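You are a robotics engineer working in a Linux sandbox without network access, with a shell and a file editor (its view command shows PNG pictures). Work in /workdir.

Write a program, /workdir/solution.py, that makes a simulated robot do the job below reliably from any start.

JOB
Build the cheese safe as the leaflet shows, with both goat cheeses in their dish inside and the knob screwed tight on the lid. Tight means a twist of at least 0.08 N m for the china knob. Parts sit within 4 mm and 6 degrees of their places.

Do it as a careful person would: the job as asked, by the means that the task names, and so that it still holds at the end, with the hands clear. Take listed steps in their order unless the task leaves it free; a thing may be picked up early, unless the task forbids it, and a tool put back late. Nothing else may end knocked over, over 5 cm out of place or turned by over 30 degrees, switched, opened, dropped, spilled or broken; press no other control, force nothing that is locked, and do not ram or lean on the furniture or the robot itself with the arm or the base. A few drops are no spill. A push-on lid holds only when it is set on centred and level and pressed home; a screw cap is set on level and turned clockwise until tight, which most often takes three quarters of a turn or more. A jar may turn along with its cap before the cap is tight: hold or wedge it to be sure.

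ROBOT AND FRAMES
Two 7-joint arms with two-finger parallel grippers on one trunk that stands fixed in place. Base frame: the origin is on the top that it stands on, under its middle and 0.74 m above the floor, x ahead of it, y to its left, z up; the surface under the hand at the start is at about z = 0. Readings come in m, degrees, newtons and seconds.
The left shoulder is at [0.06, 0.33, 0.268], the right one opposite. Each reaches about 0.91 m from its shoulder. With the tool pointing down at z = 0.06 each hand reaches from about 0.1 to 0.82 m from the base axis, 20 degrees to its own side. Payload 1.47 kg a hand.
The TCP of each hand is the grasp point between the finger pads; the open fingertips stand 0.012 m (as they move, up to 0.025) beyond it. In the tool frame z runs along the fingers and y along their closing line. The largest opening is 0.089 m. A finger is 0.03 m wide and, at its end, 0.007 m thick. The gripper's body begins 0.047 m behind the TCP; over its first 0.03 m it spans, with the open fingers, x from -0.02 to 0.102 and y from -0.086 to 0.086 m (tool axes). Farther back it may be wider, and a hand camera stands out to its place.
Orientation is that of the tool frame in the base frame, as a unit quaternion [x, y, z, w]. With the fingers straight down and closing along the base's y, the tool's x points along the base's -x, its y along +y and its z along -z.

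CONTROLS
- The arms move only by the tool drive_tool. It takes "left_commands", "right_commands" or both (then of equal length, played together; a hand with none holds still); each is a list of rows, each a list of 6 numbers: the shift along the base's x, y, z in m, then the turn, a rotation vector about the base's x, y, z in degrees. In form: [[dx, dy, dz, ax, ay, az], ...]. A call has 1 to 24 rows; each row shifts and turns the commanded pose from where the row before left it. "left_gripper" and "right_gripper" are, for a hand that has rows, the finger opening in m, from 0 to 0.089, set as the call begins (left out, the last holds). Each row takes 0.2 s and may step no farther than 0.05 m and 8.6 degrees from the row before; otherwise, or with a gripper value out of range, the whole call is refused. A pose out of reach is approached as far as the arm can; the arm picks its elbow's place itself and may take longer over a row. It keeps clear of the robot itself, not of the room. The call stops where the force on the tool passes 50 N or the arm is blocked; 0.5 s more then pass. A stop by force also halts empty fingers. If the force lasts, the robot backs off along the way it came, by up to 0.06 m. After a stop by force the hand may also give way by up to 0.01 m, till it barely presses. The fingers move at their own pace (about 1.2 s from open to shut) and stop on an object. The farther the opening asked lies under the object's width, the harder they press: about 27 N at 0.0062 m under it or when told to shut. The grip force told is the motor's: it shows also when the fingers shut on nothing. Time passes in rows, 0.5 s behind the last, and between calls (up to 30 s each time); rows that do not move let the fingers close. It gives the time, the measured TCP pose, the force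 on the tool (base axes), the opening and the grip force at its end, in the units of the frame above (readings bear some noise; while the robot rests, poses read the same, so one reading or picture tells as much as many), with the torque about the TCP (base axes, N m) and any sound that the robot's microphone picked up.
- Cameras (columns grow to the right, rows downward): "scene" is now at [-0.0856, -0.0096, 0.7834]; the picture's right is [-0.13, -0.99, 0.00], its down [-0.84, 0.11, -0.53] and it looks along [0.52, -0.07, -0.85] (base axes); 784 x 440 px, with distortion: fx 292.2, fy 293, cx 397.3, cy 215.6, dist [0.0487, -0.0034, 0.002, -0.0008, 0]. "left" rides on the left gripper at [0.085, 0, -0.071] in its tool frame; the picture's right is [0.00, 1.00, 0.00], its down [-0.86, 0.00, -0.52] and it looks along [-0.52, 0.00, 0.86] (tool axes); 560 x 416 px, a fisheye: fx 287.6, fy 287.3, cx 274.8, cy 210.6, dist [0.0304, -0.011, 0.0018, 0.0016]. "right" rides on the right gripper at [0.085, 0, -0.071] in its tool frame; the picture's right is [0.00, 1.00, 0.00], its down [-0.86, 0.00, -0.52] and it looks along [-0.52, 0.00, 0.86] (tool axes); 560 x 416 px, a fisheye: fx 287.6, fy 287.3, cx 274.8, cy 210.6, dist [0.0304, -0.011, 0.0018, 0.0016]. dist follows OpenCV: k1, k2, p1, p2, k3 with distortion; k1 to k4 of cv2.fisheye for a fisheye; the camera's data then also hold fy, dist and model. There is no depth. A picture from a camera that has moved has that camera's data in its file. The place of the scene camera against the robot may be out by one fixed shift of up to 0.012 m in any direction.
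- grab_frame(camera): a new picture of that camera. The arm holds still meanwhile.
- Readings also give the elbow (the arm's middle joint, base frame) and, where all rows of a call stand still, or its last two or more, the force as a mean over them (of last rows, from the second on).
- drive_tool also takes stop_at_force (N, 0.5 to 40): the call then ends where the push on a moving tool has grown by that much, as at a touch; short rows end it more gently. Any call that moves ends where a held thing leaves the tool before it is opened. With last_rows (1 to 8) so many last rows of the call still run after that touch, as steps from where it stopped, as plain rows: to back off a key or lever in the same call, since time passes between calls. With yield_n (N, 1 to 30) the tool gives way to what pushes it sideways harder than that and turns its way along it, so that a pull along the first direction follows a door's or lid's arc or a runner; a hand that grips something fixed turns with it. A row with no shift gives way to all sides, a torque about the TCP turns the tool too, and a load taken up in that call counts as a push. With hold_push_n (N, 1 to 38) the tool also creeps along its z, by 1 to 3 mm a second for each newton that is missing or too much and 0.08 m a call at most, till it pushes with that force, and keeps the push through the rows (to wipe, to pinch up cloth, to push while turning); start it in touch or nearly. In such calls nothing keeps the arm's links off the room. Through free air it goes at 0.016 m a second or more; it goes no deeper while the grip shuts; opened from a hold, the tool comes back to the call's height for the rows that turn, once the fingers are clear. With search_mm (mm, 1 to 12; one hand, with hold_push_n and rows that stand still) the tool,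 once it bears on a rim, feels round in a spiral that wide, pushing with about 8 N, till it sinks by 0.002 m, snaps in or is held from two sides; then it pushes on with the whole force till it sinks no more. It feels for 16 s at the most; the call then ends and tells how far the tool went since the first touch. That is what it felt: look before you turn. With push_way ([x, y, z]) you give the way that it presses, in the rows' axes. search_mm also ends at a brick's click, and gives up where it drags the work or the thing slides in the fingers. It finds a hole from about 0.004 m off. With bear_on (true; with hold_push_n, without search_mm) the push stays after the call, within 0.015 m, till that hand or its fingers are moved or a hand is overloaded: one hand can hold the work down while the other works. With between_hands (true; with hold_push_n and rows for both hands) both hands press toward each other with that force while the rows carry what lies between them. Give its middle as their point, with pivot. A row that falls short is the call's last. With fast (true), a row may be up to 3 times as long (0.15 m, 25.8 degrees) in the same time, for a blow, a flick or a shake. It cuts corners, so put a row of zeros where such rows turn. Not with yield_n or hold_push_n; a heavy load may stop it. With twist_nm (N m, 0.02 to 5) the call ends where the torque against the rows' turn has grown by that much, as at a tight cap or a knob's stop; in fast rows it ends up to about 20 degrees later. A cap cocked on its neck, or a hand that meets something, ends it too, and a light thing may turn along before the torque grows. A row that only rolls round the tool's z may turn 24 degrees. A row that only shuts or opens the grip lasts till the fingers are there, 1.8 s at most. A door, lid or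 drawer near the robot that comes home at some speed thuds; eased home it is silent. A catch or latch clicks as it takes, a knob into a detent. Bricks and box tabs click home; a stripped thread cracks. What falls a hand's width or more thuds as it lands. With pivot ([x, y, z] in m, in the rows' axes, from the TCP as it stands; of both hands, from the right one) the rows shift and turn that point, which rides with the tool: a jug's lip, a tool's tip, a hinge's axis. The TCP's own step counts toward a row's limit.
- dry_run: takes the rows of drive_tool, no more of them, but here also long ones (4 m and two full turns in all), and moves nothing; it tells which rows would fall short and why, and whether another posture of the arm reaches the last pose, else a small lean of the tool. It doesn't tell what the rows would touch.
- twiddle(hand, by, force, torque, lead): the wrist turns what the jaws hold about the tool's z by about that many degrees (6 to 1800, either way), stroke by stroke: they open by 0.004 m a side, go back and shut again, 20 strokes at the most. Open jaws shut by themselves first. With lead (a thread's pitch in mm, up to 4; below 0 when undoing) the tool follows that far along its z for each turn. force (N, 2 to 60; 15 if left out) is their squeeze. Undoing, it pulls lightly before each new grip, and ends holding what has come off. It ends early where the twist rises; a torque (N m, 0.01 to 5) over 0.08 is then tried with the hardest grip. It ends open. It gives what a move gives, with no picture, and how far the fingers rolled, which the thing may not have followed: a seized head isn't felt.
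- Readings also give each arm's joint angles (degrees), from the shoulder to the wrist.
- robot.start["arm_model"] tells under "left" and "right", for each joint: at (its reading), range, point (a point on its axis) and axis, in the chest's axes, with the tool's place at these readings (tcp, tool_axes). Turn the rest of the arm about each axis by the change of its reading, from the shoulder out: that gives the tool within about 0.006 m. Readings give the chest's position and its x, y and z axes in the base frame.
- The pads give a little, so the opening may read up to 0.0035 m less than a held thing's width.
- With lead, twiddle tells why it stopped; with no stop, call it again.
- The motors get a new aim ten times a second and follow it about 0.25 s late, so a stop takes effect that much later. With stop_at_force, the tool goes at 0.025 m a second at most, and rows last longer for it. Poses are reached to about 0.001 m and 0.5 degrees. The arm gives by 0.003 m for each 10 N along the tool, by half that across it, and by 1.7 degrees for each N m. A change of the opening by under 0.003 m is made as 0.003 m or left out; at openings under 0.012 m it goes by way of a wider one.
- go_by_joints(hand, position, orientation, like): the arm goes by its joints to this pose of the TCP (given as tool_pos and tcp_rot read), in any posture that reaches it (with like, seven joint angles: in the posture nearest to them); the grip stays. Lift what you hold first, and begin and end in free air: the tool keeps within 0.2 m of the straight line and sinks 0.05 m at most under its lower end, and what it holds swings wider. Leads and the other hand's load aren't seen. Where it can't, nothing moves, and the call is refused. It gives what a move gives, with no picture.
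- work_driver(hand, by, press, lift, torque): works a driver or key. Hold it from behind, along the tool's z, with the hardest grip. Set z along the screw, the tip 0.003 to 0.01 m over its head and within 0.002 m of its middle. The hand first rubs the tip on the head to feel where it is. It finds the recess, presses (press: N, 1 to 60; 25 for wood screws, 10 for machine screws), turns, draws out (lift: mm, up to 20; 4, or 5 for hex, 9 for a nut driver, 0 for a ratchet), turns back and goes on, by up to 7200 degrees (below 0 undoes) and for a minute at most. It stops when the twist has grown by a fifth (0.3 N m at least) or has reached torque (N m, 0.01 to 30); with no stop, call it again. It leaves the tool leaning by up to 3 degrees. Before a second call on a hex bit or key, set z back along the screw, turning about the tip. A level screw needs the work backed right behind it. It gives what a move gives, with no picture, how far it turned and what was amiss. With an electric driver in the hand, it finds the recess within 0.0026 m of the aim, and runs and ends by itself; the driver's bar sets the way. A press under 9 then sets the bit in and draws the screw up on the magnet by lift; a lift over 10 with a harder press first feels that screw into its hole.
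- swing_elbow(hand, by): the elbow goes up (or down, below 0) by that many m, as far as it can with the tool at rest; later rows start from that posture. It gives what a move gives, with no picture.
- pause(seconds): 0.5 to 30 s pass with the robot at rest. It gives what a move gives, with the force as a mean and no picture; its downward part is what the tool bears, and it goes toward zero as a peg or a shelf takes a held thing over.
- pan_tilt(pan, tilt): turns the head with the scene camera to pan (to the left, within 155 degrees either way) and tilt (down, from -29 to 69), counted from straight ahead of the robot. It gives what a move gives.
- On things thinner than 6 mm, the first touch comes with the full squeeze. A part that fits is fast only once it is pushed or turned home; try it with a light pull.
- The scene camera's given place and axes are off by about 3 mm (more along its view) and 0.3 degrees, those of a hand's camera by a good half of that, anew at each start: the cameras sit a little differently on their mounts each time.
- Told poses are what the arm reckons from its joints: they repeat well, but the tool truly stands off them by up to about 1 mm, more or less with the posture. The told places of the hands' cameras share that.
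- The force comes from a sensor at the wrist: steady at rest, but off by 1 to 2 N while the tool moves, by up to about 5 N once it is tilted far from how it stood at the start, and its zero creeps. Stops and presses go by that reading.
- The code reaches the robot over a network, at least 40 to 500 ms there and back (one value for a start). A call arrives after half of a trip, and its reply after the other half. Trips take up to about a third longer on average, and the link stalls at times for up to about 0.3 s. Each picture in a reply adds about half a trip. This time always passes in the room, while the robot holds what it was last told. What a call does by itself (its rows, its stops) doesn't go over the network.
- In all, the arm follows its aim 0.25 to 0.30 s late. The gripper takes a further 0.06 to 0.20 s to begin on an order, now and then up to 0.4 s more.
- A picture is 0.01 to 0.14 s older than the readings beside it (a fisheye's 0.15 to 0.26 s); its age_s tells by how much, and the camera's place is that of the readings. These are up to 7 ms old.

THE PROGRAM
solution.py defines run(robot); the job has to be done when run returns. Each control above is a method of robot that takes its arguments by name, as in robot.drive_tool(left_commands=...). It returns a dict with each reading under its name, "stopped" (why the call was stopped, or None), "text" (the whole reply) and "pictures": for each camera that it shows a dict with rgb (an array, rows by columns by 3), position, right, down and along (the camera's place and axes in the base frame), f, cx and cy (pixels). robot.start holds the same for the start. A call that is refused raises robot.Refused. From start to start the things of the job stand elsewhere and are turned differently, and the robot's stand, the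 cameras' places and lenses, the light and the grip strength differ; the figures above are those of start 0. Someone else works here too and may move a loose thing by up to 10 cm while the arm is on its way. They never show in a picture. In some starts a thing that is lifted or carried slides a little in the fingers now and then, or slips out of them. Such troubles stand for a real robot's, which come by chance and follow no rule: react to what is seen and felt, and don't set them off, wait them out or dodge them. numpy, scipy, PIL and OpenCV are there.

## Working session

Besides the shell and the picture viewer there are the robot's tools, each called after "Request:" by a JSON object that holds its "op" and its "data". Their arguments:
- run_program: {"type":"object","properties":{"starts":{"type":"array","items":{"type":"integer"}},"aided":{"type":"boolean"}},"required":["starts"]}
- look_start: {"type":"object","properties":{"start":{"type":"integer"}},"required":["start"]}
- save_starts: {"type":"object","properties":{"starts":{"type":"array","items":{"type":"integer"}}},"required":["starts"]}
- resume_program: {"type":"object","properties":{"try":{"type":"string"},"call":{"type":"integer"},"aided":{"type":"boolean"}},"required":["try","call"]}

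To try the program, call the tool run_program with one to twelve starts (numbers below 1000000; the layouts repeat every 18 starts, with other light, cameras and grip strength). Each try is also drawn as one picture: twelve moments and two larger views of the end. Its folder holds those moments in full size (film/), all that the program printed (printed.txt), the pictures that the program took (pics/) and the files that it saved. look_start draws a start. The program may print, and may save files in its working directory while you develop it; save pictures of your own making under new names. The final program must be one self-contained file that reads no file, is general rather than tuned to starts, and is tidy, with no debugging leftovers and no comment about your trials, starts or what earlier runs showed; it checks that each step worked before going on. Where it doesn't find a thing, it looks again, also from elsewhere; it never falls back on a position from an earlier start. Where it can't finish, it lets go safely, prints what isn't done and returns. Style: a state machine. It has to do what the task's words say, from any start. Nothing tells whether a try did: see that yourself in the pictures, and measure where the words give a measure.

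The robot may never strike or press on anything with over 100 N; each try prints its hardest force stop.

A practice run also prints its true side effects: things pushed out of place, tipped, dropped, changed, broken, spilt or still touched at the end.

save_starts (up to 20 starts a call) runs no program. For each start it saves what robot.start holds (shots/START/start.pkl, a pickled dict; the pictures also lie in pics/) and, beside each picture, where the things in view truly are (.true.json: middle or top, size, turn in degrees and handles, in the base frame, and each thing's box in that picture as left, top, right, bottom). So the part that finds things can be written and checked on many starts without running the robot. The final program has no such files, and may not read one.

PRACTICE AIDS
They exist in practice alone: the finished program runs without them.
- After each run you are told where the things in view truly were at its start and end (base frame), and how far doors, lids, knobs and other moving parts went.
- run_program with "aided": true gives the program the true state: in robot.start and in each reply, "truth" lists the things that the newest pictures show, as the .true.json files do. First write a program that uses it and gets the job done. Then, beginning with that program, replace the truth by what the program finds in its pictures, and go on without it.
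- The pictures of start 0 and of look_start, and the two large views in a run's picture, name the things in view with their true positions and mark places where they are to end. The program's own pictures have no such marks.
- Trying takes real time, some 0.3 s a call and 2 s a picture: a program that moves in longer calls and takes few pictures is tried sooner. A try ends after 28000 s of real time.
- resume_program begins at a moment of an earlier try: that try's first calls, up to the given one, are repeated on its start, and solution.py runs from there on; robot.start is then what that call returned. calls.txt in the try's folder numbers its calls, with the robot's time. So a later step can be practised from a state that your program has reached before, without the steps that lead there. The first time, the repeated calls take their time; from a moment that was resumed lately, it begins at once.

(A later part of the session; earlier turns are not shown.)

```bash
cd /workdir && cat dev/src/gz_fallen.py; sed -n 1,250p dev/src/h_machine.py
```

```text
# ---------------------------------------------------------------- a panel that has fallen over
#
# Lying flat it is too wide for the fingers. Where there is room under an edge, a finger scoops it up.
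# Else it is dragged to the side of a board or of the base, and is rolled up against that till it stands.

SCOOP_OPENING = 32
DRAG_STEP, DRAG_TURN = 12 * MM, 7.5


def sides(panel):
    """Frames on a panel's four edges, each with z up the panel, and its height and width from there."""
    length = np.ptp(panel.kind.shape.hull[:, 0])
    for k, (height, width) in enumerate(2 * [(0.095, length), (length, 0.095)]):
        yield shift(z=0.0475) @ turn(y=90 * k) @ shift(z=-height / 2), height, width


def scoops(panel):
    """The ways of raising a leaning panel on one pad, about its lower edge, till the fingers can shut on it."""
    half, tip = SCOOP_OPENING / 2 * MM, fingertip(SCOOP_OPENING * MM)
    for own, height, width in sides(panel):
        hinge = panel.pose @ own
        hinge = hinge @ turn(z=180 * (hinge[2, 1] < 0))
        lean = np.degrees(np.arctan2(hinge[2, 1], hinge[2, 2]))
        if abs(hinge[2, 0]) > 0.45 or lean > 95:
            continue
        spots = np.linspace(-1, 1, 5) * (width / 2 - 15 * MM)
        for final, depth, along, yaw in product(np.unique(np.minimum(lean, (30, 45, 55))), (14, 9, 5), spots, (0, 180)):
            raised = hinge @ turn(x=final - lean)
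            end = raised @ shift(along, 0, height - 14 * MM + tip) @ turn(z=yaw) @ DOWN
            pad = apply(raised, np.array([along, -half, height + (depth - 14) * MM]))
            rim = [apply(hinge @ turn(x=angle - lean), np.array([along, -3 * MM, height]))
                   for angle in np.arange(lean, final + np.degrees((half - 3 * MM) / height), -8)]
            way = [shift(*point - pad) @ end for point in [point - 3 * MM * raised[:3, 1] for point in rim[:1]] + rim]
            penalty = (14 - depth) / 3 + abs(along) / 0.02 + 3 * (final < min(lean, 45))
            if gap(placed((way + [end])[0], finger_boxes(2 * half)), panel.boxes()) > MM:
                for pose in panel.kind.flips(panel.pose):
                    grip = inverse(raised @ inverse(hinge) @ pose) @ end
                    yield Job(panel, pose, way + [end], grip, SCOOP_OPENING, penalty)


def upper_side(panel):
    return panel.pose[:3, 1] * np.copysign(1, panel.pose[2, 1])


def footprint(panel):
    """The frame on the table under a panel's middle, with x along its length once it lies flat."""
    normal = upper_side(panel)
    levelled = turn(*unit(np.cross(normal, UP)) * np.degrees(np.arccos(min(normal[2], 1)))) @ panel.pose
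    return shift(*panel.middle()[:2]) @ turn(z=heading(levelled))


def berths(world, panel):
    """The spots where a panel can lie against a wall: its footprint, and its hinge (y off the wall) and height."""
    for thing, k in product(world.all(BOARD) + world.all(BASE), range(4)):
        half = thing.kind.shape.hull.max(0)
        wall = shift(*thing.pose[:2, 3]) @ turn(z=heading(thing.pose) + 90 * k) @ shift(y=half[1 - k % 2])
        for x in apply(inverse(wall), panel.middle())[0] + np.arange(-1, 1, 0.02):
            for quarter, (_, height, _) in enumerate(islice(sides(panel), 2)):
                if abs(x) < half[k % 2] - 30 * MM:
                    yield wall @ shift(x, height / 2 + 5 * MM) @ turn(z=90 * quarter), wall @ shift(x), height


def roll(height, angle):
    """Where a fingertip is from a panel's hinge, out and up, as it rolls the panel up by this angle."""
    cos, sin = np.cos(np.radians(angle)), np.sin(np.radians(angle))
    return np.array([height * cos + 5.3 * MM * sin, height * sin])


def erections(world, arms, panel, hinge, height):
    """The ways of rolling a panel up that lies at a berth, if a hand can then take it."""
    own = next(own for own, tall, _ in sides(panel) if np.isclose(tall, height))
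    standing = Thing(panel.kind, hinge @ shift(y=4 * MM) @ inverse(own))
    behind = apply(inverse(hinge), corners(panel.boxes()))[:, 1].max() + 7 * MM
    spots = [roll(behind, 0)] + [roll(height, angle) for angle in (30, 60, 90)]
    ways = [[hinge @ shift(0, out + 5 * MM, up + 2.5 * MM + fingertip(0)) @ turn(z=yaw) @ DOWN for out, up in spots]
            for yaw in (0, 180)]
    holds = [Job(panel, panel.pose, way, np.eye(4), 0, 0, State.ERECT) for way in ways]
    return holds if any(jobs(world, arms, holds)) and any(jobs(world.without(panel), arms, grips(standing))) else []


def slides(world, panel, ends):
    """Paths of footprints that lead a panel over the table to one of the ends, the shortest first.

    It keeps off all things, save that it may slide off those that it lies on.
    """
    start, others = footprint(panel), world.without(panel).obstacles() + TRUNK
    length = np.ptp(panel.kind.shape.hull[:, 0]) / MM
    outline = [box((0, 0, 0), (length, 95, 2000)), box((0, 0, 565), (100, 100, 1000))]

    def pose_at(x, y, turns):
        return shift(x * DRAG_STEP, y * DRAG_STEP) @ start @ turn(z=turns * DRAG_TURN)

    def cell_of(x, y, turns):
        return round(x), round(y), round(turns) % round(180 / DRAG_TURN)

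    gates = {}
    for end in ends:
        gate = difference(start, shift(*end[1][:3, 1] * DRAG_STEP) @ end[0])
        gates.setdefault(cell_of(*gate[:2] / DRAG_STEP, gate[5] / DRAG_TURN), end)
    order, done, rooms = counter(), set(), {}
    queue = [(0, next(order), [(0, 0, 0)], -np.inf)]
    while queue:
        cost, _, path, need = heappop(queue)
        cell, pose = cell_of(*path[-1]), pose_at(*path[-1])
        if cell in done or not (0.05 < pose[0, 3] < 0.6 and abs(pose[1, 3]) < 0.55):
            continue
        if cell not in rooms:
            rooms[cell] = gaps(placed(pose, outline), others)
        if (rooms[cell] < need).any():
            continue
        done.add(cell)
        if cell in gates:
            yield [pose_at(*point) for point in path], gates[cell]
        need = np.minimum(np.maximum(need, rooms[cell] - 2 * MM), 2 * MM)
        for step in product((-1, 0, 1), repeat=3):
            point = tuple(np.add(path[-1], step))
            if any(step[:2]) and cell_of(*point) not in done:
                heappush(queue, (cost + np.hypot(*step[:2]) + 0.4 * abs(step[2]), next(order), path + [point], need))


def drags(panel, path):
    """The ways of dragging a panel along a path or a part of it; fingers that are wide apart turn it best."""
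    normal = upper_side(panel)
    downhill = np.degrees(np.arctan2(normal[1], normal[0])) - heading(path[0])
    presses = [(76, 0, 0, 0)] + [(20, x, y, 4 + np.hypot(x, y) / 25) for x, y in product((-25, 0, 25), repeat=2)]
    for (opening, x, y, penalty), yaw in product(presses, range(0, 360, 30)):
        across = np.radians(yaw - downhill)
        if abs(np.sin(across)) * opening * np.hypot(*normal[:2]) < 5:
            spot = apply(path[0], np.array([x, y, 0]) * MM)
            level = (normal @ (panel.middle() - spot) + 3 * MM + 17 * MM * np.hypot(*normal[:2])) / normal[2]
            tool = shift(x * MM, y * MM, level + 3 * MM + fingertip(opening * MM)) @ turn(z=yaw) @ DOWN
            for stop in range(len(path), min(len(path) - 1, 3), -4):
                way = [pose @ tool for pose in path[:stop]]
                yield Job(panel, panel.pose, way, np.eye(4), opening, penalty + len(path) - stop, State.DRAG)


def rescues(world, arms, panel):
    """Sets of holds for a panel that no hand can grip: to roll it up where it lies, or to drag it to a berth."""
    if panel.middle()[2] > 50 * MM or upper_side(panel)[2] < 0.6:
        return
    here, others, ends = footprint(panel), world.without(panel), []
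    for spot, hinge, height in berths(world, panel):
        lying = Thing(panel.kind, spot @ shift(0, 0.0475, 3 * MM) @ LYING)
        if gap(lying.boxes(), others.obstacles() + TRUNK) > 2 * MM:
            ends.append((spot, hinge, height, lying))
            along, off, _ = apply(inverse(hinge), panel.middle()) - (0, height / 2, 0)
            if (panel.heights().max() < 10 * MM and abs(along) < 15 * MM and abs(off) < 25 * MM
                    and apart(BOARD.likeness(spot, here), here)[1] < 7):
                yield erections(world, arms, panel, hinge, height)
    paths = (path + [BOARD.likeness(spot, path[-1])] for path, (spot, hinge, height, lying) in slides(world, panel, ends)
             if erections(others, arms, lying, hinge, height))
    for path in islice(paths, 6):
        yield list(drags(panel, path))


# ---------------------------------------------------------------- the state machine

class State(Enum):
    SURVEY = auto()         # look over the table and find all things
    CHOOSE = auto()         # pick the next part, the hand and the grip
    APPROACH = auto()       # bring the open fingers round the part
    DRAG = auto()           # slide a fallen panel along the table
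    ERECT = auto()          # roll a fallen panel up till it stands
    GRASP = auto()          # shut the fingers and lift the part
    CARRY = auto()          # take it over its goal
    ALIGN = auto()          # see how part and goal lie to each other
    INSERT = auto()         # feel it into its place
    SCREW = auto()          # turn the knob tight
    RELEASE = auto()        # let go and see that it sits right
    RECOVER = auto()        # after trouble: get the hand free
    FINISH = auto()         # hands clear, and report


# Where each hand's camera surveys the table from: x, y and the tool's yaw.
VIEWPOINTS = {"right": ((0.32, -0.46, 170), (0.38, -0.40, 140), (0.33, -0.28, 180), (0.40, -0.20, 215),
                        (0.33, -0.08, 190), (0.26, -0.02, 235)),
              "left": ((0.33, 0.36, 180), (0.33, 0.28, 235), (0.33, 0.17, 180), (0.40, 0.08, 140),
                       (0.28, -0.05, 165), (0.26, -0.16, 130))}


@dataclass
class Stage:
    """A stretch of the way down into a place. Heights are in mm over the goal."""
    top: float
    bottom: float
    passed: float           # under this height it is through
    force: float            # the push at which it gives up, in N
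    lean: np.ndarray = field(default_factory=lambda: np.eye(4))
    hinge: float = None     # where along a panel (mm) it is already caught in a groove


def stages(world, job):
    """A panel goes in aslant, one end after the other; other parts go straight."""
    kind, depth = job.thing.kind, job.depth
    if kind in PANELS and not depth:
        return [Stage(12, -20, np.inf, 5)]
    if depth < 15:
        return [Stage(depth + 3, -6, 2.5 if depth else np.inf, 1.5)]
    seat = Stage(3, -6, 6, 4)
    if depth < 50:
        return [Stage(depth + 3, depth - 7, depth - 5, 3 if kind is POST else 1.1), seat]
    end = kind.shape.hull[:, 0].max() / MM
    mouth = inverse(job.goal) @ kind.likeness(world.pose_of(job.place, depth), job.goal)
    seen, meant = world.posts_at(job.place, depth)
    spread = (abs(seen[1] - seen[0]) - abs(meant[1] - meant[0])) / MM - 2.5 * (job.rounds % 2)
    first, second = (mouth @ shift(x * MM) @ turn(y=np.degrees(5 / end))
                     for x in (min(spread / 2 - 1.7, 0), max(1.5 - spread / 2, 0)))
    return [Stage(depth + 8, depth, depth + 1.2, 1.1, first),
            Stage(depth - 1, depth - 10, depth - 8.8, 1.1, second, end), seat]


def search_offsets(job, stage):
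    """Where to try, beside the aim: a spiral, or for a panel to and fro across its grooves."""
    kind = job.thing.kind
    if kind not in PANELS:
        spacing = (0.55 + 0.2 * job.rounds) * kind.play * MM
        return [turn(z=angle) @ shift(spacing * np.sqrt(count)) @ turn(z=-angle)
                for count, angle in enumerate(137.5 * np.arange(9) + 60 * job.rounds)]
    across = (-1) ** job.rounds * (0.7 + 0.15 * job.rounds) * np.array([0, 1, -1, 2, -2, 3, -3])
    if stage.hinge is None:
        return [shift(y=y * MM) for y in across]
    hinge = shift(stage.hinge * MM)
    return [hinge @ turn(z=np.degrees(y / 2 / stage.hinge)) @ inverse(hinge) for y in across]


class Builder:
    MOST_TROUBLES, MOST_JOBS, MOST_ROUNDS, MOST_SURVEYS = 15, 45, 4, 4

    def __init__(self, robot):
        self.arms = [Arm(robot, side) for side in ("right", "left")]
        self.world, self.job = World(), None
        self.holding = self.tight = False
        self.troubles = self.jobs_begun = self.idle_surveys = 0

    def run(self):
        state = State.SURVEY
        while state is not None:
            try:
                state = getattr(self, state.name.lower())()
            except Trouble as trouble:
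                print(f"{state.name}: {trouble}")
                self.troubles += 1
                state = State.RECOVER if self.troubles < self.MOST_TROUBLES + 5 else State.FINISH

    # -- states

    def survey(self):
        world, pictures, self.job = self.world, [], None
        self.idle_surveys += 1
        if self.idle_surveys > self.MOST_SURVEYS:
            return State.FINISH
        elsewhere = shift(0.015 * (self.troubles % 3), 0.02 * ((self.troubles + 1) % 3 - 1), 0.44)
        for arm in sorted(self.arms, key=lambda arm: arm.parked):
            own = [self.view(arm, elsewhere @ shift(x, y) @ turn(z=yaw) @ DOWN @ turn(y=25) @ shift(-0.085, 0, 0.071))
                   for x, y, yaw in VIEWPOINTS[arm.side]]
            pictures += own if arm.calibrated else self.calibrate(arm, own)
        take_stock(world, pictures)
        if not world.all(BASE) or not world.leaflet:
            raise Trouble(f"the {world.missing()[0].name} is not in sight")
        for place in PLACES:
            for thing in world.all(place.kind):
                if thing.place is None:
                    world.assign(thing)
        return State.CHOOSE

    def choose(self):
        world, places = self.world, self.world.open_places()
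        self.jobs_begun += 1
        if self.jobs_begun > self.MOST_JOBS or self.troubles > self.MOST_TROUBLES or (self.tight and not places):
            return State.FINISH
        if not places:
            knob = world.all(KNOB)[0]
            self.job = self.plan(list(grips(knob, exact=True)), [(knob.place, pose) for pose in KNOB.turns(knob.pose)])
        else:
            kind = PLACES[places[0]].kind
            things = [thing for thing in world.all(kind) if thing.place is None]
            if not things:
                raise Trouble(f"a {kind.name} is not in sight")
            places = world.open_places(kind)
            goals = [(place, pose) for place in places for pose in kind.turns(world.pose_of(place))]
            in_the_way = [thing for thing in things if abs(thing.pose[2, 2]) < 0.85 or any(
                gap(thing.boxes(), Thing(kind, world.pose_of(place)).boxes()) < 0 for place in places)]
            rest = [thing for thing in things if thing not in in_the_way]
            self.job = self.plan_for(in_the_way, goals) or self.plan_for(rest, goals)
        if self.job is None:
            raise Trouble("neither hand can get at the next part")
        self.job.thing.pose, self.idle_surveys = self.job.pose, 0
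        return State.APPROACH

    def approach(self):
        job, arm, thing = self.job, self.job.arm, self.job.thing
        if thing.kind is LID:       # once it is in the hand it hides its place
            self.see_goal(self.view(arm, self.tool_at(110)))
        self.go(arm, self.over_thing(50), job.opening)
        self.see_part(arm.look(), STILL_THERE)
        if not near(thing.pose, job.pose, 15, 15):
            return State.CHOOSE
        arm.prepare(job.tools()[0])
        for room, least in ((6, STILL_THERE), (None, GONE)):
            if arm.steer(self.over_thing(room), step=4, guard=5):
                raise Trouble(f"the hand touched something on its way to the {thing.kind.name}")
            self.see_part(arm.look(), least)
        return job.deed or State.GRASP

    def drag(self):
        job, arm = self.job, self.job.arm
        free, lowest, jams = arm.lift, 3 * MM + fingertip(job.opening * MM), 0
        self.world.forget(job.thing)
        for tool in job.way:
            with suppress(Slipped):
                height = arm.aim[2, 3] + MM * (arm.lift > free + 7)
                jams += arm.follow([shift(z=height - tool[2, 3]) @ tool], step=6, rest=2, guard=8)
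                arm.feel((arm.aim[2, 3] - lowest) / MM, free + 3)
                if jams > 1 or arm.lift < free + 1.5:
                    break
        self.withdraw(arm)
        return State.SURVEY

    def erect(self):
        arm, (first, *_, last) = self.job.arm, self.job.way
        axes = np.array([unit((first - last)[:3, 3] * (1, 1, 0)), UP])
        away, height = axes @ (first - last)[:3, 3] * (1, -1)
        self.world.forget(self.job.thing)
        if not arm.follow([shift(*(height - away - 15 * MM) * axes[0]) @ arm.aim], step=2, guard=1.5):
            raise Trouble("the panel does not come up against its wall")
        # Only a fingertip that is all but on the table keeps its hold on the edge.
        arm.follow([shift(*2 * MM * axes[0]) @ arm.aim])
        arm.feel(6, arm.lift + 1.5)
        arm.follow([shift(z=MM) @ arm.aim])
        arm.follow([shift(*-4 * MM * axes[0]) @ arm.aim])
        low = arm.pose[2, 3]
        for angle in range(10, 91, 10):
            if angle <= 50:
                slope = np.degrees(np.arcsin((arm.pose[2, 3] - low) / height))
                hinge = frame(arm.pose[:3, 3] - roll(height, slope) @ axes, first[:3, :3])
            way = [shift(*roll(height - 2.5 * MM, slope) @ axes) @ hinge for slope in (angle - 5, angle)]
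            if arm.follow(way, rest=2, guard=12):
                break
        self.withdraw(arm)
        return State.SURVEY

    def grasp(self):
        job, arm, kind = self.job, self.job.arm, self.job.thing.kind
        way = job.tools()
        if arm.follow(way, step=4, rest=2, guard=6):
            raise Trouble(f"the hand touched something at the {kind.name}")
        job.thing.pose = way[-1] @ inverse(job.grip)
        arm.grip(kind.closing)
        for extra in (0.6, 1.2):
            if kind is CHEESE and arm.squeeze < 2.5:
                arm.grip(job.opening)
                arm.grip(kind.closing - extra)
        if not self.holds():
            raise Trouble(f"the fingers did not shut on the {kind.name}")
        if job.thing.place is not None:
            return State.SCREW
        self.holding, job.origin = True, job.thing.pose
        self.world.note_holder(job.thing)
        arm.follow([cleared(arm.aim, job.boxes(), self.world.obstacles(job.thing) + HOLDERS)], step=10)
        self.see_load(arm.look())
        return State.CARRY

    def carry(self):
        job, arm = self.job, self.job.arm
        self.travel(arm, self.tool_at(job.depth + 25), job.boxes(), self.world.obstacles(job.thing), step=25)
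        self.see_load(arm.look())
        arm.prepare(self.tool_at(0))
        return State.ALIGN

    def align(self):
        job, arm = self.job, self.job.arm
        aside = shift(y=25 * MM * (job.depth > 50))     # a panel right over its place hides the far post
        if arm.steer(self.tool_at(job.depth + 20, aside), step=4, guard=4):
            raise Trouble(f"the {job.thing.kind.name} touched something on its way")
        picture = arm.look()
        self.see_load(picture)
        self.see_goal(picture)
        return State.INSERT

    def insert(self):
        job, arm, kind = self.job, self.job.arm, self.job.thing.kind
        free, found, way = arm.lift, np.eye(4), stages(self.world, job)
        arm.follow([self.tool_at(job.depth + 15, way[0].lean)], step=8, rest=0)
        for stage in way:
            found = self.peck(stage, found, free)
            if found is None:
                break
        else:
            return State.SCREW if kind is KNOB and job.place is not None else State.RELEASE
        arm.follow([shift(z=(job.depth + 20 - self.height()) * MM) @ arm.aim], step=10)
        job.rounds += 1
        if job.rounds >= self.MOST_ROUNDS:
            raise Trouble(f"the {kind.name} does not go into its place")
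        return State.ALIGN

    def screw(self):
        job, arm, world, self.holding = self.job, self.job.arm, self.world, False
        lid, top = world.supports(job.place)[0], self.tool_at(0)[2, 3]
        for turns in range(2, 14, 2):
            self.tight = "twist" in (arm.twiddle(by=720, force=15, torque=0.14, lead=1)["stopped"] or "")
            world.move(lid, shift(*(arm.pose - lid.pose)[:2, 3]) @ lid.pose)
            if self.tight:
                break
            # The lid has some play and follows the fingers, so they lead it over the middle of the base.
            spot = arm.pose[:2, 3] + np.clip((world.all(BASE)[0].pose - arm.pose)[:2, 3], -2 * MM, 2 * MM)
```

```bash
cd /workdir && sed -n 251,510p dev/src/h_machine.py; cat tmp/dbg.py dev/build.sh tmp/sub.py
```

```text
            arm.steer(shift(*spot, top - min(turns * MM, THREAD)) @ turn(z=heading(arm.pose @ DOWN)) @ DOWN)
        job.goal = world.pose_of(job.place)
        return State.RELEASE

    def release(self):
        job, arm, thing = self.job, self.job.arm, self.job.thing
        arm.grip(job.opening)
        self.holding, thing.pose, thing.place = False, job.goal, job.place
        self.withdraw(arm)
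        picture = arm.look()
        self.see_goal(picture)
        if thing.kind is KNOB and job.place is not None:
            self.see_knob_home(picture)
        elif self.see(thing, picture, STILL_THERE):
            self.world.assign(thing)
        else:
            thing.place = None
            raise Trouble(f"the {thing.kind.name} is not seen where it was put")
        if thing.place != job.place:
            raise Trouble(f"the {thing.kind.name} does not sit in its place")
        print(f"The {thing.kind.name} is {'set down' if job.place is None else 'in place'}.")
        return State.CHOOSE

    def recover(self):
        job = self.job
        if self.holding and self.holds() and job.origin is not None:
            upright = tilt(job.origin) < 1 and job.origin[2, 3] > 5 * MM
            job.depth = upright * (11 if job.thing.kind is POST else 20 if job.thing.kind in PANELS else 0)
            job.goal, job.origin, job.place, job.rounds = job.origin, None, None, 0
            return State.CARRY
        if self.holding:
            self.let_go()
        elif job and len(job.way) > 1:
            job.arm.beyond.append(job.way[0])
        if job and not job.arm.parked:
            job.arm.grip(max(job.opening, job.arm.width / MM))
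            self.withdraw(job.arm)
        return State.SURVEY if self.troubles <= self.MOST_TROUBLES else State.FINISH

    def finish(self):
        for arm in self.arms:
            try:
                if self.holding and arm is self.job.arm:
                    self.let_go()
                self.park(arm)
            except Trouble as trouble:
                print(f"FINISH: {trouble}")
        undone = [PLACES[place].kind.name + " not in place" for place in self.world.open_places()]
        undone += [] if self.tight else ["knob not screwed tight"]
        print("Not done: " + ", ".join(undone) if undone else "The cheese safe is built.")

    # -- choosing

    def plan(self, holds, goals=None):
        """The easiest job that an arm can do, tried out without moving."""
        arms = list(self.arms)
        while first := next(jobs(self.world, arms, holds, goals), None):
            arm, beyond = first.arm, set()
            arms.remove(arm)
            self.use(arm)
            for job in jobs(self.world, [arm], holds, goals):
                pick, put = job.way[0], job.goal @ job.grip if goals else job.way[-1]
                if len(beyond) > 15:
                    break
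                if beyond & {landmark(pick), landmark(put)}:
                    continue
                there = thinned(route(arm, arm.aim, pick, hand_boxes(job.opening * MM), self.world.obstacles()))
                onward = route(arm, job.way[-1], put, job.boxes(), self.world.obstacles(job.thing)) if goals else job.way
                if not arm.reaches(there + [pick]):
                    beyond.add(landmark(pick))
                elif not arm.reaches(there + [pick] + thinned(onward) + [put]):
                    beyond.add(landmark(put))
                else:
                    return job
        return None

    def plan_regrip(self, things):
        """A job that sets a thing down where it can be gripped better: standing if possible, else on its side."""
        for thing, rest in product(things, (STANDING, turn(y=90))):
            rest = shift(z=-Thing(thing.kind, rest).heights().min()) @ rest
            goals = [(None, shift(x, y) @ turn(z=yaw) @ rest @ turn(z=spin))
                     for x, y in free_spots(self.world, thing, self.arms) for yaw in range(0, 360, 30)
                     for spin in (range(0, 360, thing.kind.ways) if tilt(rest) > 1 else (0,))]
            job = self.plan([*grips(thing), *(scoops(thing) if thing.kind in PANELS else ())], goals)
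            if job:
                return job
        return None

    def plan_for(self, things, goals):
        """A job that takes one of the things to a goal, or else one that brings that nearer."""
        offers = (holds for thing in things if thing.kind in PANELS for holds in rescues(self.world, self.arms, thing))
        return (self.plan([hold for thing in things for hold in grips(thing, exact=True)], goals)
                or self.plan_regrip(things) or next(filter(None, map(self.plan, offers)), None))

    # -- looking

    def calibrate(self, arm, pictures):
        """Works out how the camera truly sits on the hand; gives the pictures anew, corrected for that."""
        arm.mount = mount_by_fingers(pictures)
        pictures = [picture.remounted(arm.mount) for picture in pictures]
        base = find_base(pictures)
        if base is not None:
            radius, bearing = arm.polar(base @ DOWN)[:2]
            close = [self.view(arm, arm.unpolar(radius, bearing, 0.2, yaw)) for yaw in (180, 290, 70)]
            arm.mount, arm.calibrated = mount_by_base(base, pictures + close), True
        return [picture.remounted(arm.mount) for picture in pictures]

    def see(self, thing, picture, least):
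        """Measures a thing close up; False if it is in view but agrees with the picture by less than least."""
        close, wide = (measure(self.world, thing, [picture], (3, 3, 0.3), reaches=reaches)
                       for reaches in ((3, 2, 1.5), (8, 5, 3, 2, 1.5)))
        pose, score = wide if (wide[1] or 0) > (close[1] or 0) + 0.03 else close
        if score is not None and score >= STILL_THERE:
            self.world.move(thing, pose)
        return score is None or score >= least

    def see_part(self, picture, least):
        """Measures the part that is to be taken; if it is not there, it has to be sought anew."""
        thing = self.job.thing
        if not self.see(thing, picture, least):
            self.world.forget(thing)
            raise Trouble(f"the {thing.kind.name} is not where it was")

    def see_knob_home(self, picture):
        """Checks that the knob has gone down its thread; a twist alone could be a knob that is askew."""
        knob = self.job.thing
        top, knob.pose = self.job.goal, shift(z=-THREAD / 2) @ self.job.goal
        knob.pose = measure(self.world, knob, [picture], (0.2, 0.2, 4), reaches=(8, 5, 3, 2, 1.5))[0]
        self.tight &= top[2, 3] - knob.pose[2, 3] > THREAD / 2
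        if not self.tight:
            raise Trouble("the knob is not screwed home")

    def see_goal(self, picture):
        """Measures the things that make up the goal, and moves the goal along with them."""
        job, world = self.job, self.world
        if job.place is None:
            return
        before, supports = world.pose_of(job.place), world.supports(job.place)
        for things in (supports, world.all(BASE) + supports):
            if all([self.see(thing, picture, GONE) for thing in things][-len(supports):]):
                job.goal = world.pose_of(job.place) @ inverse(before) @ job.goal
                return
        raise Trouble(f"a {supports[0].kind.name} is not where it was")

    def see_load(self, picture):
        """Measures how the part sits in the fingers; it may have slid or turned in them."""
        job, kind, shape = self.job, self.job.thing.kind, self.job.thing.kind.shape
        if not self.holds():
            raise Trouble(f"the {kind.name} is no longer in the fingers")
        if kind in PANELS and not job.depth:    # it settles in the fingers as it is set down
            return
        known = picture.tool @ inverse(job.grip)
        if kind in PANELS:
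            pose = fit_edge_on(shape, known, picture)
            if near(pose, known, 2.5, 1.2):
                pose = moved(known, difference(known, pose) / 2)
            pose = fit(shape, pose, [picture], (0, 0.5, 0, 0.2, 0, 0.2), about=picture.tool, reaches=(4, 2.5, 1.5))
        else:
            pose = fit_held(shape, known, picture, 3 if kind is LID else 0.2)
        job.thing.pose, job.grip = pose, inverse(pose) @ picture.tool

    def holds(self):
        arm = self.job.arm
        return arm.squeeze > 1.5 and -4 < arm.width / MM - self.job.thing.kind.width < 2

    def over_thing(self, room):
        """The tool's pose with the fingertips so many mm over the part; for None, round it."""
        job = self.job
        tool = job.tools()[0]
        tips = corners(placed(tool, finger_boxes(job.thing.kind.width * MM)))[:, 2].min()
        return tool if room is None else backed_off(tool, max(job.thing.heights().max() + room * MM - tips, 0))

    def tool_at(self, height, offset=np.eye(4)):
        """The tool's pose with the load so many mm over its goal."""
        return shift(z=height * MM) @ self.job.goal @ offset @ self.job.grip

    def height(self):
        """How many mm the load is over its goal."""
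        job = self.job
        return ((job.arm.pose @ inverse(job.grip))[2, 3] - job.goal[2, 3]) / MM

    # -- moves that several states use

    def peck(self, stage, start, free):
        """Tries spots round a start till the load gets through a stage, and gives that spot."""
        arm, top = self.job.arm, stage.top
        for offset in search_offsets(self.job, stage):
            spot = start @ offset
            if arm.steer(self.tool_at(top, spot @ stage.lean), step=3, rest=2, guard=max(4, 2 * stage.force)):
                return spot if self.height() < stage.passed else None
            arm.feel(self.height() - stage.bottom, min(arm.lift, free + 0.7) + stage.force)
            if self.height() < stage.passed:
                return spot
            top = self.height() + 2.5
            arm.follow([shift(z=3 * MM) @ arm.aim], rest=0)
        return None

    def let_go(self):
        """Lowers what the hand still holds till it rests on something; where it then lies has to be seen."""
        job, self.holding = self.job, False
        self.world.forget(job.thing)
        if self.holds():
            job.arm.follow([shift(z=-0.2) @ job.arm.aim], step=3, guard=4)
            job.arm.grip(job.opening)

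    def withdraw(self, arm):
        """Lifts the empty hand clear; where it cannot go straight up, it goes aslant."""
        rise = cleared(arm.aim, hand_boxes(arm.width), self.world.obstacles())[2, 3] - arm.aim[2, 3] + 20 * MM
        ways = [shift(x * rise, y * rise) @ backed_off(arm.aim, rise)
                for x, y in ((0, 0), (0.4, 0), (0.2, 0.4), (0.2, -0.4))]
        way = next((way for way in ways if arm.reaches([way])), ways[0])
        for _ in range(2):
            with suppress(Slipped):
                return arm.follow([way], step=10)

    def use(self, arm):
        """Gets the other arm out of this one's way."""
        for other in self.arms:
            if other is not arm:
                self.park(other)

    def travel(self, arm, end, boxes, obstacles, **options):
        """Goes over all obstacles to above a pose; an arm that is in its own way first unwinds, high up."""
        for _ in range(2):
            path = route(arm, arm.aim, end, boxes, obstacles)
            with suppress(OutOfReach):
                if arm.reaches(thinned(path)):
                    return arm.follow(path, **options)
            radius, bearing, height, *attitude = arm.polar(arm.aim)
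            arm.unwind(arm.unpolar(np.clip(radius, 0.33, 0.45), bearing, max(height, 0.33), *attitude))
        return arm.follow(route(arm, arm.aim, end, boxes, obstacles), **options)

    def go(self, arm, end, opening):
        """Takes the empty hand over all obstacles to a pose in free air."""
        self.travel(arm, end, hand_boxes(max(arm.width, opening * MM)), self.world.obstacles(), opening=opening, rest=0)
        arm.follow([end], opening=opening)

    def park(self, arm):
        if not arm.parked:
            if 0.25 < arm.aim[2, 3] < 0.34:
                arm.follow([shift(z=0.34 - arm.aim[2, 3]) @ arm.aim], rest=0)
            self.go(arm, arm.unpolar(0.42, 68 * arm.outward, 0.35), WIDE_OPEN)
            arm.unwind(arm.aim)
            arm.parked = True

    def view(self, arm, pose):
        self.use(arm)
        self.go(arm, pose, WIDE_OPEN)
        return arm.look()


def run(robot):
    Builder(robot).run()

# ---- development logging
import functools
np.set_printoptions(suppress=True, linewidth=200, precision=1)
_T = [0]; _N = [0]; _C = [0]; _B = [None]
_F = open('log.txt', 'w')
_print = print
def log(*a): _print(*a, file=_F, flush=True)
def print(*a):
    log('>> t=%.0f c%d' % (_T[0], _C[0]), *a)
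    s = ' '.join(map(str, a))
    if 'is in place' not in s: _print('t=%.0f' % _T[0], s[:90])
def _wrap(cls, name, after):
    f = getattr(cls, name)
    @functools.wraps(f)
    def g(self, *a, **k):
        r = f(self, *a, **k); after(self, r, *a, **k); return r
    setattr(cls, name, g)
def _mm(d): return np.r_[d[:3] * 1000, d[3:]]
_S = np.array([1000, 1, 1000, 1, 1, 1])
def _call(self, r, control, **k):
    _T[0] = r['time']; self.force = np.array(r[self.side + '_force']); self.joints = r[self.side + '_joint angles']
    snd = [l[:200] for l in r['text'].split('\n') if 'heard' in l or 'out of reach' in l]
    if r['stopped'] or snd: log('   !', r['time'], (r['stopped'] or '')[:75], snd, self.pose[:3, 3] * 1000)
    if 'lead' in k: log('   twiddle', [l for l in r['text'].split('\n') if not l.startswith(('left_', 'right_', 'chest', 'head'))], self.pose[:3, 3] * 1000)
_wrap(Arm, 'call', _call)
import pickle
_STATES = {}
def _look(self, r):
    _N[0] += 1; b = _B[0]
    if b: _STATES[_N[0]] = (self.side, self.mount, self.width, [(t.kind.name, t.pose, t.place) for t in b.world.things], b.job and (b.job.thing.kind.name, b.job.thing.pose, b.job.grip, b.job.goal))
_wrap(Arm, 'look', _look)
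def _grip(self, r, opening):
    if self.squeeze > 0.5 or opening < 50 and opening not in (24, 38, 48): log('   grip %.1f -> w %.1f F %.1f' % (opening, self.width * 1000, self.squeeze))
_wrap(Arm, 'grip', _grip)
_measure = measure; _M = [None]
def measure(*a, **k):
    _M[0] = _measure(*a, **k); return _M[0]
def _see(self, thing, picture, least, _f=Builder.see):
    before = thing.pose; r = _f(self, thing, picture, least); p = _M[0][0]
    log('   see %s #%d %.2f' % (thing.kind.name, _N[0], -1 if _M[0][1] is None else _M[0][1]), _mm(difference(before, p)), 'tilt %.1f' % tilt(p))
    return r
Builder.see = _see
def _load(self, picture, _f=Builder.see_load):
    g = self.job.grip; _f(self, picture); j = self.job
    log('   load #%d %.2f' % (_N[0], agreement(j.thing.kind.shape, j.thing.pose, [picture.in_hand()], picture.pads, [UP]) or -1), _mm(difference(inverse(g), inverse(j.grip))), 'w %.1f F %.1f' % (j.arm.width * 1000, j.arm.squeeze))
Builder.see_load = _load
def _feel(self, r, distance, limit):
    b = _B[0]; j = b.job; d = _mm(difference(np.eye(4), inverse(j.goal) @ self.pose @ inverse(j.grip)))
    log('   feel r%d' % j.rounds, 'touch' if self.lift > limit else 'free', d, 'tool', self.pose[:3, :2].T @ j.goal[:3, :3] @ d[:3], 'F', self.force, 'lim %.1f' % limit, 't', _T[0])
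_wrap(Arm, 'feel', _feel)
def _choose(self, r):
    j = self.job
    if r is State.APPROACH:
        log('JOB t=%.0f c%d' % (_T[0], _C[0]), j.arm.side, j.thing.kind.name, j.thing.middle() * 1000, 'tilt %.0f' % tilt(j.thing.pose), '-> place', j.place, j.goal[:3, 3] * 1000, 'pick', j.arm.polar(j.thing.pose @ j.grip) * _S, 'put', j.arm.polar(j.goal @ j.grip) * _S)
_wrap(Builder, 'choose', _choose)
def _survey(self, r):
    log('SURVEY t=%.0f c%d #%d' % (_T[0], _C[0], _N[0]), '; '.join('%s %s t%d s%d' % (t.kind.name[:5], (t.middle() * 1000).round().astype(int), tilt(t.pose), 100 * getattr(t, 'score', 0)) for t in self.world.things if t.place is None), 'placed', sorted(t.place for t in self.world.things if t.place is not None), [k.name for k in self.world.missing()])
    import pickle; pickle.dump(({a.side: a.mount for a in self.arms}, [(t.kind.name, t.pose, t.place) for t in self.world.things]), open('world%d.pkl' % _N[0], 'wb'))
_wrap(Builder, 'survey', _survey)
def _home(self, picture, _f=Builder.see_knob_home):
    try: _f(self, picture)
    finally:
        w = self.world; log('   knob sunk %.1f' % ((self.job.goal[2, 3] - self.job.thing.pose[2, 3]) * 1000), 'lid vs base', _mm(difference(LID.likeness(w.all(BASE)[0].pose @ PLACES[11].pose, w.at(11).pose), w.at(11).pose)))
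Builder.see_knob_home = _home
def _stages(world, job, _f=stages):
    r = _f(world, job)
    if len(r) == 3: log('   stages', _mm(difference(np.eye(4), r[0].lean)), _mm(difference(np.eye(4), r[1].lean)))
    return r
stages = _stages
def _reaches(self, r, poses):
    if not r: log('   unreachable', self.side, len(poses), self.polar(poses[-1]) * _S, _LAST[0][22:120])
_wrap(Arm, 'reaches', _reaches)
def _cal(self, r, arm, pictures): log('CAL', arm.side, arm.calibrated, _mm(difference(arm.told_mount, arm.mount)), difference(arm.told_mount, arm.mount)[3:].round(2).tolist())
_wrap(Builder, 'calibrate', _cal)
def _unwind(self, r, pose):
    if pose[2, 3] < 0.349 or pose[2, 3] > 0.351: log('   unwind', self.side, self.polar(pose) * _S)
_wrap(Arm, 'unwind', _unwind)
_settle = settle
def settle(w, t, p): t.score = _settle(w, t, p); return t.score
_LAST = ['']
class _Robot:
    def __init__(self, robot): self._r = robot; self.Refused = robot.Refused; self.start = robot.start
    def __getattr__(self, name):
        def f(**k):
            _C[0] += 1
            if _T[0] > 3600: raise SystemExit
            try: r = getattr(self._r, name)(**k)
            except self.Refused as e: _LAST[0] = 'refused %s' % e; raise
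            _LAST[0] = r['text']; return r
        return f
def run(robot):
    _B[0] = Builder(_Robot(robot))
    try: _B[0].run()
    except SystemExit: print('TIME CAP')
    finally: pickle.dump(_STATES, open('states.pkl', 'wb'))
#!/bin/bash
# build.sh [extra files] : concatenates dev/src/*.py (+ extras) into solution.py
cd /workdir; cat dev/src/*.py "$@" > solution.py; python -m py_compile solution.py && wc -l solution.py
def sub(f, a, b):
    p='/workdir/dev/src/'+f; s=open(p).read()
    assert s.count(a)==1, (f,a,s.count(a))
    open(p,'w').write(s.replace(a,b))
def between(f, a, b, new):
    p='/workdir/dev/src/'+f; s=open(p).read()
    i=s.index(a); j=s.index(b,i) if b else len(s)
    open(p,'w').write(s[:i]+new+s[j:])
```

```bash
cd /workdir && cat dev/drops.py dev/offdrop.py dev/off.py dev/offplan.py tmp/t5.py tmp/dr.sh
```

```text
# own rough MuJoCo model: where do dropped parts come to rest?  usage: drops.py part(0/1)
src=open('dev/offplan.py').read(); exec(src[:src.index('for n in list(range(18))')])
import mujoco
def fixtures(w):
    out=[]
    for t in w.things:
        P=frame(t.pose[:3,3]*(1,1,0),t.pose[:3,:3])
        if t.kind in PANELS: out+=placed(P,[box((0,y,20),(60,4,20)) for y in (-5.5,5.5)])
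        if t.kind is POST: out+=placed(P,[box((x,y,15.5),(28 if y else 3.4,28 if x else 3.4,11)) for x,y in ((-12.3,0),(12.3,0),(0,-12.3),(0,12.3))])
        if t.kind is LID: out+=placed(P,[box((x,0,16),(14,90,12)) for x in (-50,50)])
    return out
def geom(pose,half,extra=''):
    q=Rotation.from_matrix(pose[:3,:3]).as_quat()
    return '<geom type="box" pos="%f %f %f" quat="%f %f %f %f" size="%f %f %f" %s/>'%(*pose[:3,3],q[3],*q[:3],*half,extra)
def solids(t):
    if t.kind is CHEESE: return '<geom type="cylinder" pos="%f %f %f" size="0.022 0.017"/>'%tuple(t.middle())
    return ''.join(geom(*b) for b in t.boxes())
def drop(w,fix,thing,pose,vel,rng):
    q=Rotation.from_matrix(pose[:3,:3]).as_quat(); k=thing.kind
    own={CHEESE:'<geom type="cylinder" pos="0 0 .017" size="0.022 0.017"/>',KNOB:'<geom type="cylinder" pos="0 0 .0235" size="0.015 0.0075"/><geom type="cylinder" pos="0 0 .008" size="0.0097 0.008"/>'}.get(k) or ''.join(geom(*b) for b in k.shape.boxes)
    xml='<mujoco><option timestep="0.001" cone="elliptic" impratio="10"/><default><geom friction="0.5 0.005 0.0005" condim="6" solref="0.006 1" density="500"/></default><worldbody><geom type="plane" size="2 2 .1"/>'+''.join(solids(t) for t in w.things if t is not thing)+''.join(geom(*b) for b in fix+TRUNK)+'<body pos="%f %f %f" quat="%f %f %f %f"><freejoint/>%s</body></worldbody></mujoco>'%(*pose[:3,3],q[3],*q[:3],own)
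    m=mujoco.MjModel.from_xml_string(xml); d=mujoco.MjData(m); d.qvel[:3]=vel+rng.normal(0,.01,3); d.qvel[3:]=rng.normal(0,.25,3)
    mujoco.mj_step(m,d,2500)
    return frame(d.qpos[:3].copy(),Rotation.from_quat(np.r_[d.qpos[4:7],d.qpos[3]]).as_matrix())
if __name__=='__main__':
  part=int(sys.argv[1]); rng=np.random.default_rng(part); out=[]
  for n in list(range(18))[part::2]:
    b=Builder.__new__(Builder); b.arms=[OffArm('right'),OffArm('left')]; b.world=w=world_of(n); b.tight=False; b.jobs_begun=b.troubles=0; fix=fixtures(w)
    while w.open_places() and b.jobs_begun<18:
        b.choose(); j=b.job; obs=b.obstacles(j.thing); pick=j.thing.pose@j.grip; top=cleared(pick,j.boxes(),obs+HOLDERS)
        path=[pick,top]+route(j.arm,top,b.tool_at(j.depth+25),j.boxes(),obs)+[b.tool_at(j.depth+20)]; rows=[]; P=pick
        for k,(s,e) in enumerate(zip(path,path[1:])):
            dist,ang=apart(s,e); c=int(np.ceil(max(dist/(0.01 if k==0 else .025),ang/8.4)-1e-3)); rows+=[difference(s,e)/max(c,1)]*c
        for _ in range(4 if j.thing.kind in PANELS else 2):
            k=int(len(rows)*rng.random()**1.3); P=pick
            for r in rows[:k]: P=moved(P,r)
            rest=drop(w,fix,j.thing,P@inverse(j.grip),rows[k][:3]/0.2,rng)
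            out.append((n,[(t.kind.name,t.pose,t.place) for t in w.things if t is not j.thing],j.thing.kind.name,rest,fix))
        j.thing.pose=j.goal; w.assign(j.thing)
  pickle.dump(out,open('tmp/drops%d.pkl'%part,'wb'))
# offline planner coverage on modelled drops: offdrop.py part kinds [index...]
src=open('dev/offplan.py').read(); exec(src[:src.index('for n in list(range(18))')])
K={k.name:k for k in KINDS}
D=pickle.load(open('tmp/drops%s.pkl'%sys.argv[1],'rb')); only=[int(a) for a in sys.argv[3:]]
def scene(i):
    n,things,k,P,fix=D[i]; w0=world_of(n); w=World(); w.things=[Thing(K[a],p,pl) for a,p,pl in things]; w.leaflet,w.far_side=w0.leaflet,w0.far_side
    for t in w0.things:
        if t.kind.holder and not any(o.kind is t.kind and np.linalg.norm(o.middle()-t.middle())<.002 for o in w.things): w.note_holder(t)
    t=Thing(K[k],P); w.things.append(t); w.assign(t)
    return n,w,t
def describe(t):
    s=np.degrees(np.arccos(min(1,abs(t.pose[2,1])))) if t.kind in PANELS else tilt(t.pose)
    return '%s s%d z%d-%d %s'%(t.kind.name[:5],s,t.heights().min()*1000,t.heights().max()*1000,(t.middle()[:2]*1000).round().astype(int))
if __name__=='__main__':
  ok=tot=0
  for i in range(len(D)):
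    if not any(s in D[i][2] for s in sys.argv[2].split(',')) or (only and i not in only): continue
    n,w,t=scene(i)
    if t.place is not None or (abs(t.pose[2,2])>.9995 and t.heights().min()<.012 and not only): continue
    b=Builder.__new__(Builder); b.arms=[OffArm('right'),OffArm('left')]; b.world=w; b.tight=False; b.jobs_begun=b.troubles=0; out=[]; t0=time.time(); d=describe(t); tot+=1
    while t.place is None and len(out)<8:
        try: b.choose()
        except Trouble as e: out.append('FAIL'); break
        j=b.job; th=j.thing; lean=180-tilt(j.way[0])
        if j.deed is State.DRAG:
            th.pose=j.way[-1]@inverse(j.way[0])@footprint(th)@shift(0,.0475,.003)@LYING; out.append('drag%d%s'%(len(j.way),'p%d'%j.penalty))
        elif j.deed is State.ERECT:
            h=(j.way[-1]-j.way[0])[2,3]; own=next(o for o,tall,_ in sides(th) if abs(tall-h)<.001); th.pose=frame((*j.way[-1][:2,3],0),(j.way[-1]@DOWN)[:3,:3])@inverse(own); out.append('erect%d'%(h*1000))
        else:
            th.pose=j.goal; w.assign(th)
            if th is t: out.append(('scoop%d/%d'%(lean,len(j.way)) if j.opening==32 and t.kind in PANELS else 'grip%d'%lean)+('*' if j.place is None else ''))
    ok+=t.place is not None
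    print(i,'L%d'%n,d,' '.join(out),'%.0fs'%(time.time()-t0),flush=True)
  print('ok',ok,'of',tot)
# offline helpers: exec'd after the src modules
import glob, json, time, os, sys, pickle
for f in sorted(glob.glob('/workdir/dev/src/*.py')): exec(compile(open(f).read(), f, 'exec'))
np.set_printoptions(suppress=True, linewidth=200, precision=2)
MOUNT0 = frame((0.085, 0, -0.0702), Rotation.from_matrix(np.array([[0, 1, 0], [-.856, 0, -.517], [-.517, 0, .856]]).T).as_matrix())
def loadpic(path, opening=0.0888, mount=None):
    d = json.load(open(path[:-4] + '.json')); d['rgb'] = cv2.imread(path)[:, :, ::-1]
    pose = frame(d['position'], Rotation.from_matrix(np.array([d['right'], d['down'], d['along']]).T).as_matrix())
    return Picture(d, pose @ inverse(MOUNT0), MOUNT0 if mount is None else mount, opening)
def surveys():
    for d in sorted(glob.glob('/workdir/runs/010_*') + glob.glob('/workdir/runs/015_*')):
        n = int(d.split('start')[1]); files = [f for f in sorted(glob.glob(d + '/pics/*.png')) if 'scene' not in f and '/000_' not in f]
        yield n, files
def truth(n):
    out = {}
    for f in glob.glob('/workdir/shots/%d/pics/*.true.json' % (n % 18)):
        for t in json.load(open(f))['things']:
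            if 'centre' in t: out[(t['name'], tuple(t['centre']))] = t
    return list(out.values())
def overlay(pic, items, k=2, blinds=(), mask=True):
    im = np.clip(pic.rgb[:, :, ::-1], 0, 255).astype(np.uint8)
    if mask: im = np.where(pic.clear[..., None] > 0, im, im // 2 + np.uint8([60, 0, 60]))
    im = cv2.resize(im, None, fx=k, fy=k, interpolation=cv2.INTER_CUBIC)
    for shape, pose in items:
        p, t = pic.edges(shape, pose, blinds)
        for q in pic.project(apply(pose, p)): cv2.circle(im, tuple(np.round(((q + .5) * k - .5) * 16).astype(int)), 12, (0, 255, 0), -1, cv2.LINE_AA, 4)
    return im
NAMES={'goat cheese':CHEESE,'china knob':KNOB,'cheese safe base':BASE,'cheese safe lid':LID,'blue stoneware dish':DISH,'grooved post':POST,'long gauze panel':LONG_PANEL,'short gauze panel':SHORT_PANEL}
def report(w,n):
    T=truth(n); out=[]
    for k in KINDS:
        s=k.name[:5]+':'
        if len(w.all(k))<k.count: s+=' MISSING'
        for th in w.all(k):
            ts=[t for t in T if NAMES.get(t['name']) is k]
            s+=' %d'%(getattr(th,'score',0)*100)
            if ts:
                t=min(ts,key=lambda t:np.linalg.norm(th.middle()-t['centre'])); e=np.linalg.norm(th.middle()-t['centre'])*1000
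                dy=(heading(th.pose)-t['yaw']+k.period/2)%k.period-k.period/2 if k.period else 0
                if e>2.5: s+='(e%d)'%e
                if abs(dy)>3: s+='(y%d)'%dy
                if t['tilt'] or tilt(th.pose)>1: s+='(t%d/%d)'%(tilt(th.pose),t['tilt'])
        out.append(s)
    return ' '.join(out)
class FakeArm:
    mount=MOUNT0
def replay(d):
    """first survey of a run: returns world with the base, and the 6 calibrated survey pictures"""
    files=[f for f in sorted(glob.glob(d+'/pics/*.png')) if 'scene' not in f and '/000_' not in f][2:]
    pics=[loadpic(f) for f in files[:12]]; w=World(); arms={}
    for side,ps in (('right',pics[:6]),('left',pics[6:])):
        take_stock(w,ps[:3],(BASE,)); arms[side]=FakeArm(); calibrate(arms[side],w,ps)
    return w,pics[:3]+pics[6:9],pics,arms
exec(open('dev/off.py').read())
# offline planning over the true layouts
def world_of(n):
    w=World()
    for t in truth(n):
        k=NAMES.get(t['name']) or (BOARD if 'board' in t['name'] else None)
        if k is None: continue
        R=turn(z=t['yaw']+(90 if k is BOARD else 0))
        if t['tilt']: R=turn(z={1:176,5:-91,8:-88,13:179,10:0}.get(n%18, -90 if t['tilt']>90 else 177))@turn(y=t['tilt'])
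        c=np.array(t['centre']); 
        if k is BOARD: c[2]=.005
        if any(np.linalg.norm(o.middle()-c)<.01 for o in w.all(k)): continue
        w.things.append(Thing(k,frame(c-Thing(k,R).middle())@R))
    if len(w.all(BOARD))<2:
        L=w.all(LID)[0].pose
        if not any(b.pose[1,3]<-.1 for b in w.all(BOARD)): w.things.append(Thing(BOARD,shift(L[0,3]-.078,L[1,3])))
    if len(w.all(BOARD))<2:
        P=np.mean([t.middle() for t in w.all(POST)],0); w.things.append(Thing(BOARD,shift(P[0]+.115,P[1])))
    w.fence(); return w
class OffArm(Arm):
    def __init__(s,side): s.side=side; s.shoulder=SHOULDERS[side]; s.outward=np.sign(s.shoulder[1]); s.aim=s.unpolar(.42,68*s.outward,.35); s.parked=True; s.beyond=[]
    def reaches(s,p): return True
for n in list(range(18))[int(sys.argv[1])::2]:
    b=Builder.__new__(Builder); b.arms=[OffArm('right'),OffArm('left')]; b.world=world_of(n); b.tight=False; b.jobs_begun=b.troubles=0; out=[]; t0=time.time()
    while b.world.open_places():
        try: b.choose()
        except Trouble as e: out.append('FAIL %s'%e); break
        j=b.job; a=j.arm.polar(j.thing.pose@j.grip); c=j.arm.polar(j.goal@j.grip)
        la,lc=np.hypot(*a[4:]),np.hypot(*c[4:])
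        out.append(j.thing.kind.name[0].upper()+j.arm.side[0]+('(%d,%d,y%d)'%(la,lc,a[3]) if la+lc>1 else '')+('*' if j.place is None else ''))
        j.thing.pose=j.goal; b.world.assign(j.thing)
        if len(out)>18: break
    print(n,' '.join(out),'%.0fs'%(time.time()-t0),flush=True)
exec(open('dev/off.py').read()); sys.path.insert(0,'tmp'); from nth import nth
def first_survey(d):
    n=int(d.split('start')[1]); pics=[]; info=''; old=int(d.split('/')[-1][:3])<=25; far=3 if old else 6
    for k0 in (1,far+4):
        own=[loadpic(nth(d,k)) for k in range(k0,k0+far+3)]; m=mount_by_fingers(own[:far]); own=[p.remounted(m) for p in own]
        base=find_base(own[:far])
        m2=m if base is None else mount_by_base(base,own); pics+=[p.remounted(m2) for p in own[:far]]
        info+=' %s %s'%(base is not None,difference(m,m2)[3:])
    return n,pics,info
_settle=settle
def settle(w,t,p): t.score=_settle(w,t,p); return t.score
if __name__=='__main__':
  part=int(sys.argv[1]); ds=sorted(sum((glob.glob('runs/%s_*'%r) for r in sys.argv[2].split(',')),[]))
  for d in ds[part::2]:
    t=time.time(); n,pics,info=first_survey(d); w=World(); take_stock(w,pics); first=report(w,n)
    again=min((measure(w,th,pics,(4,4,0))[1] or 1,th.kind.name[:5]) for th in w.things)
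    false=[]
    if len(sys.argv)>3:
      ov=Overview(pics)
      for k in KINDS[2:]:
        w2=w.without(None); k.count+=1; seek(w2,k,pics,candidates(w2,k,ov,k.rests if k.period else k.rests[:1],w.levels(k)),0.01); k.count-=1
        false.append(int(100*w2.things[-1].score) if len(w2.things)>len(w.things) else 0)
    print(n,first,'| again %.2f %s'%again,'false',false,'%.0fs'%(time.time()-t),info,flush=True)
export OMP_NUM_THREADS=1
(timeout 1500 python dev/offdrop.py 0 "$@" > tmp/o0.txt 2>&1 & timeout 1500 python dev/offdrop.py 1 "$@" > tmp/o1.txt 2>&1; wait)
```

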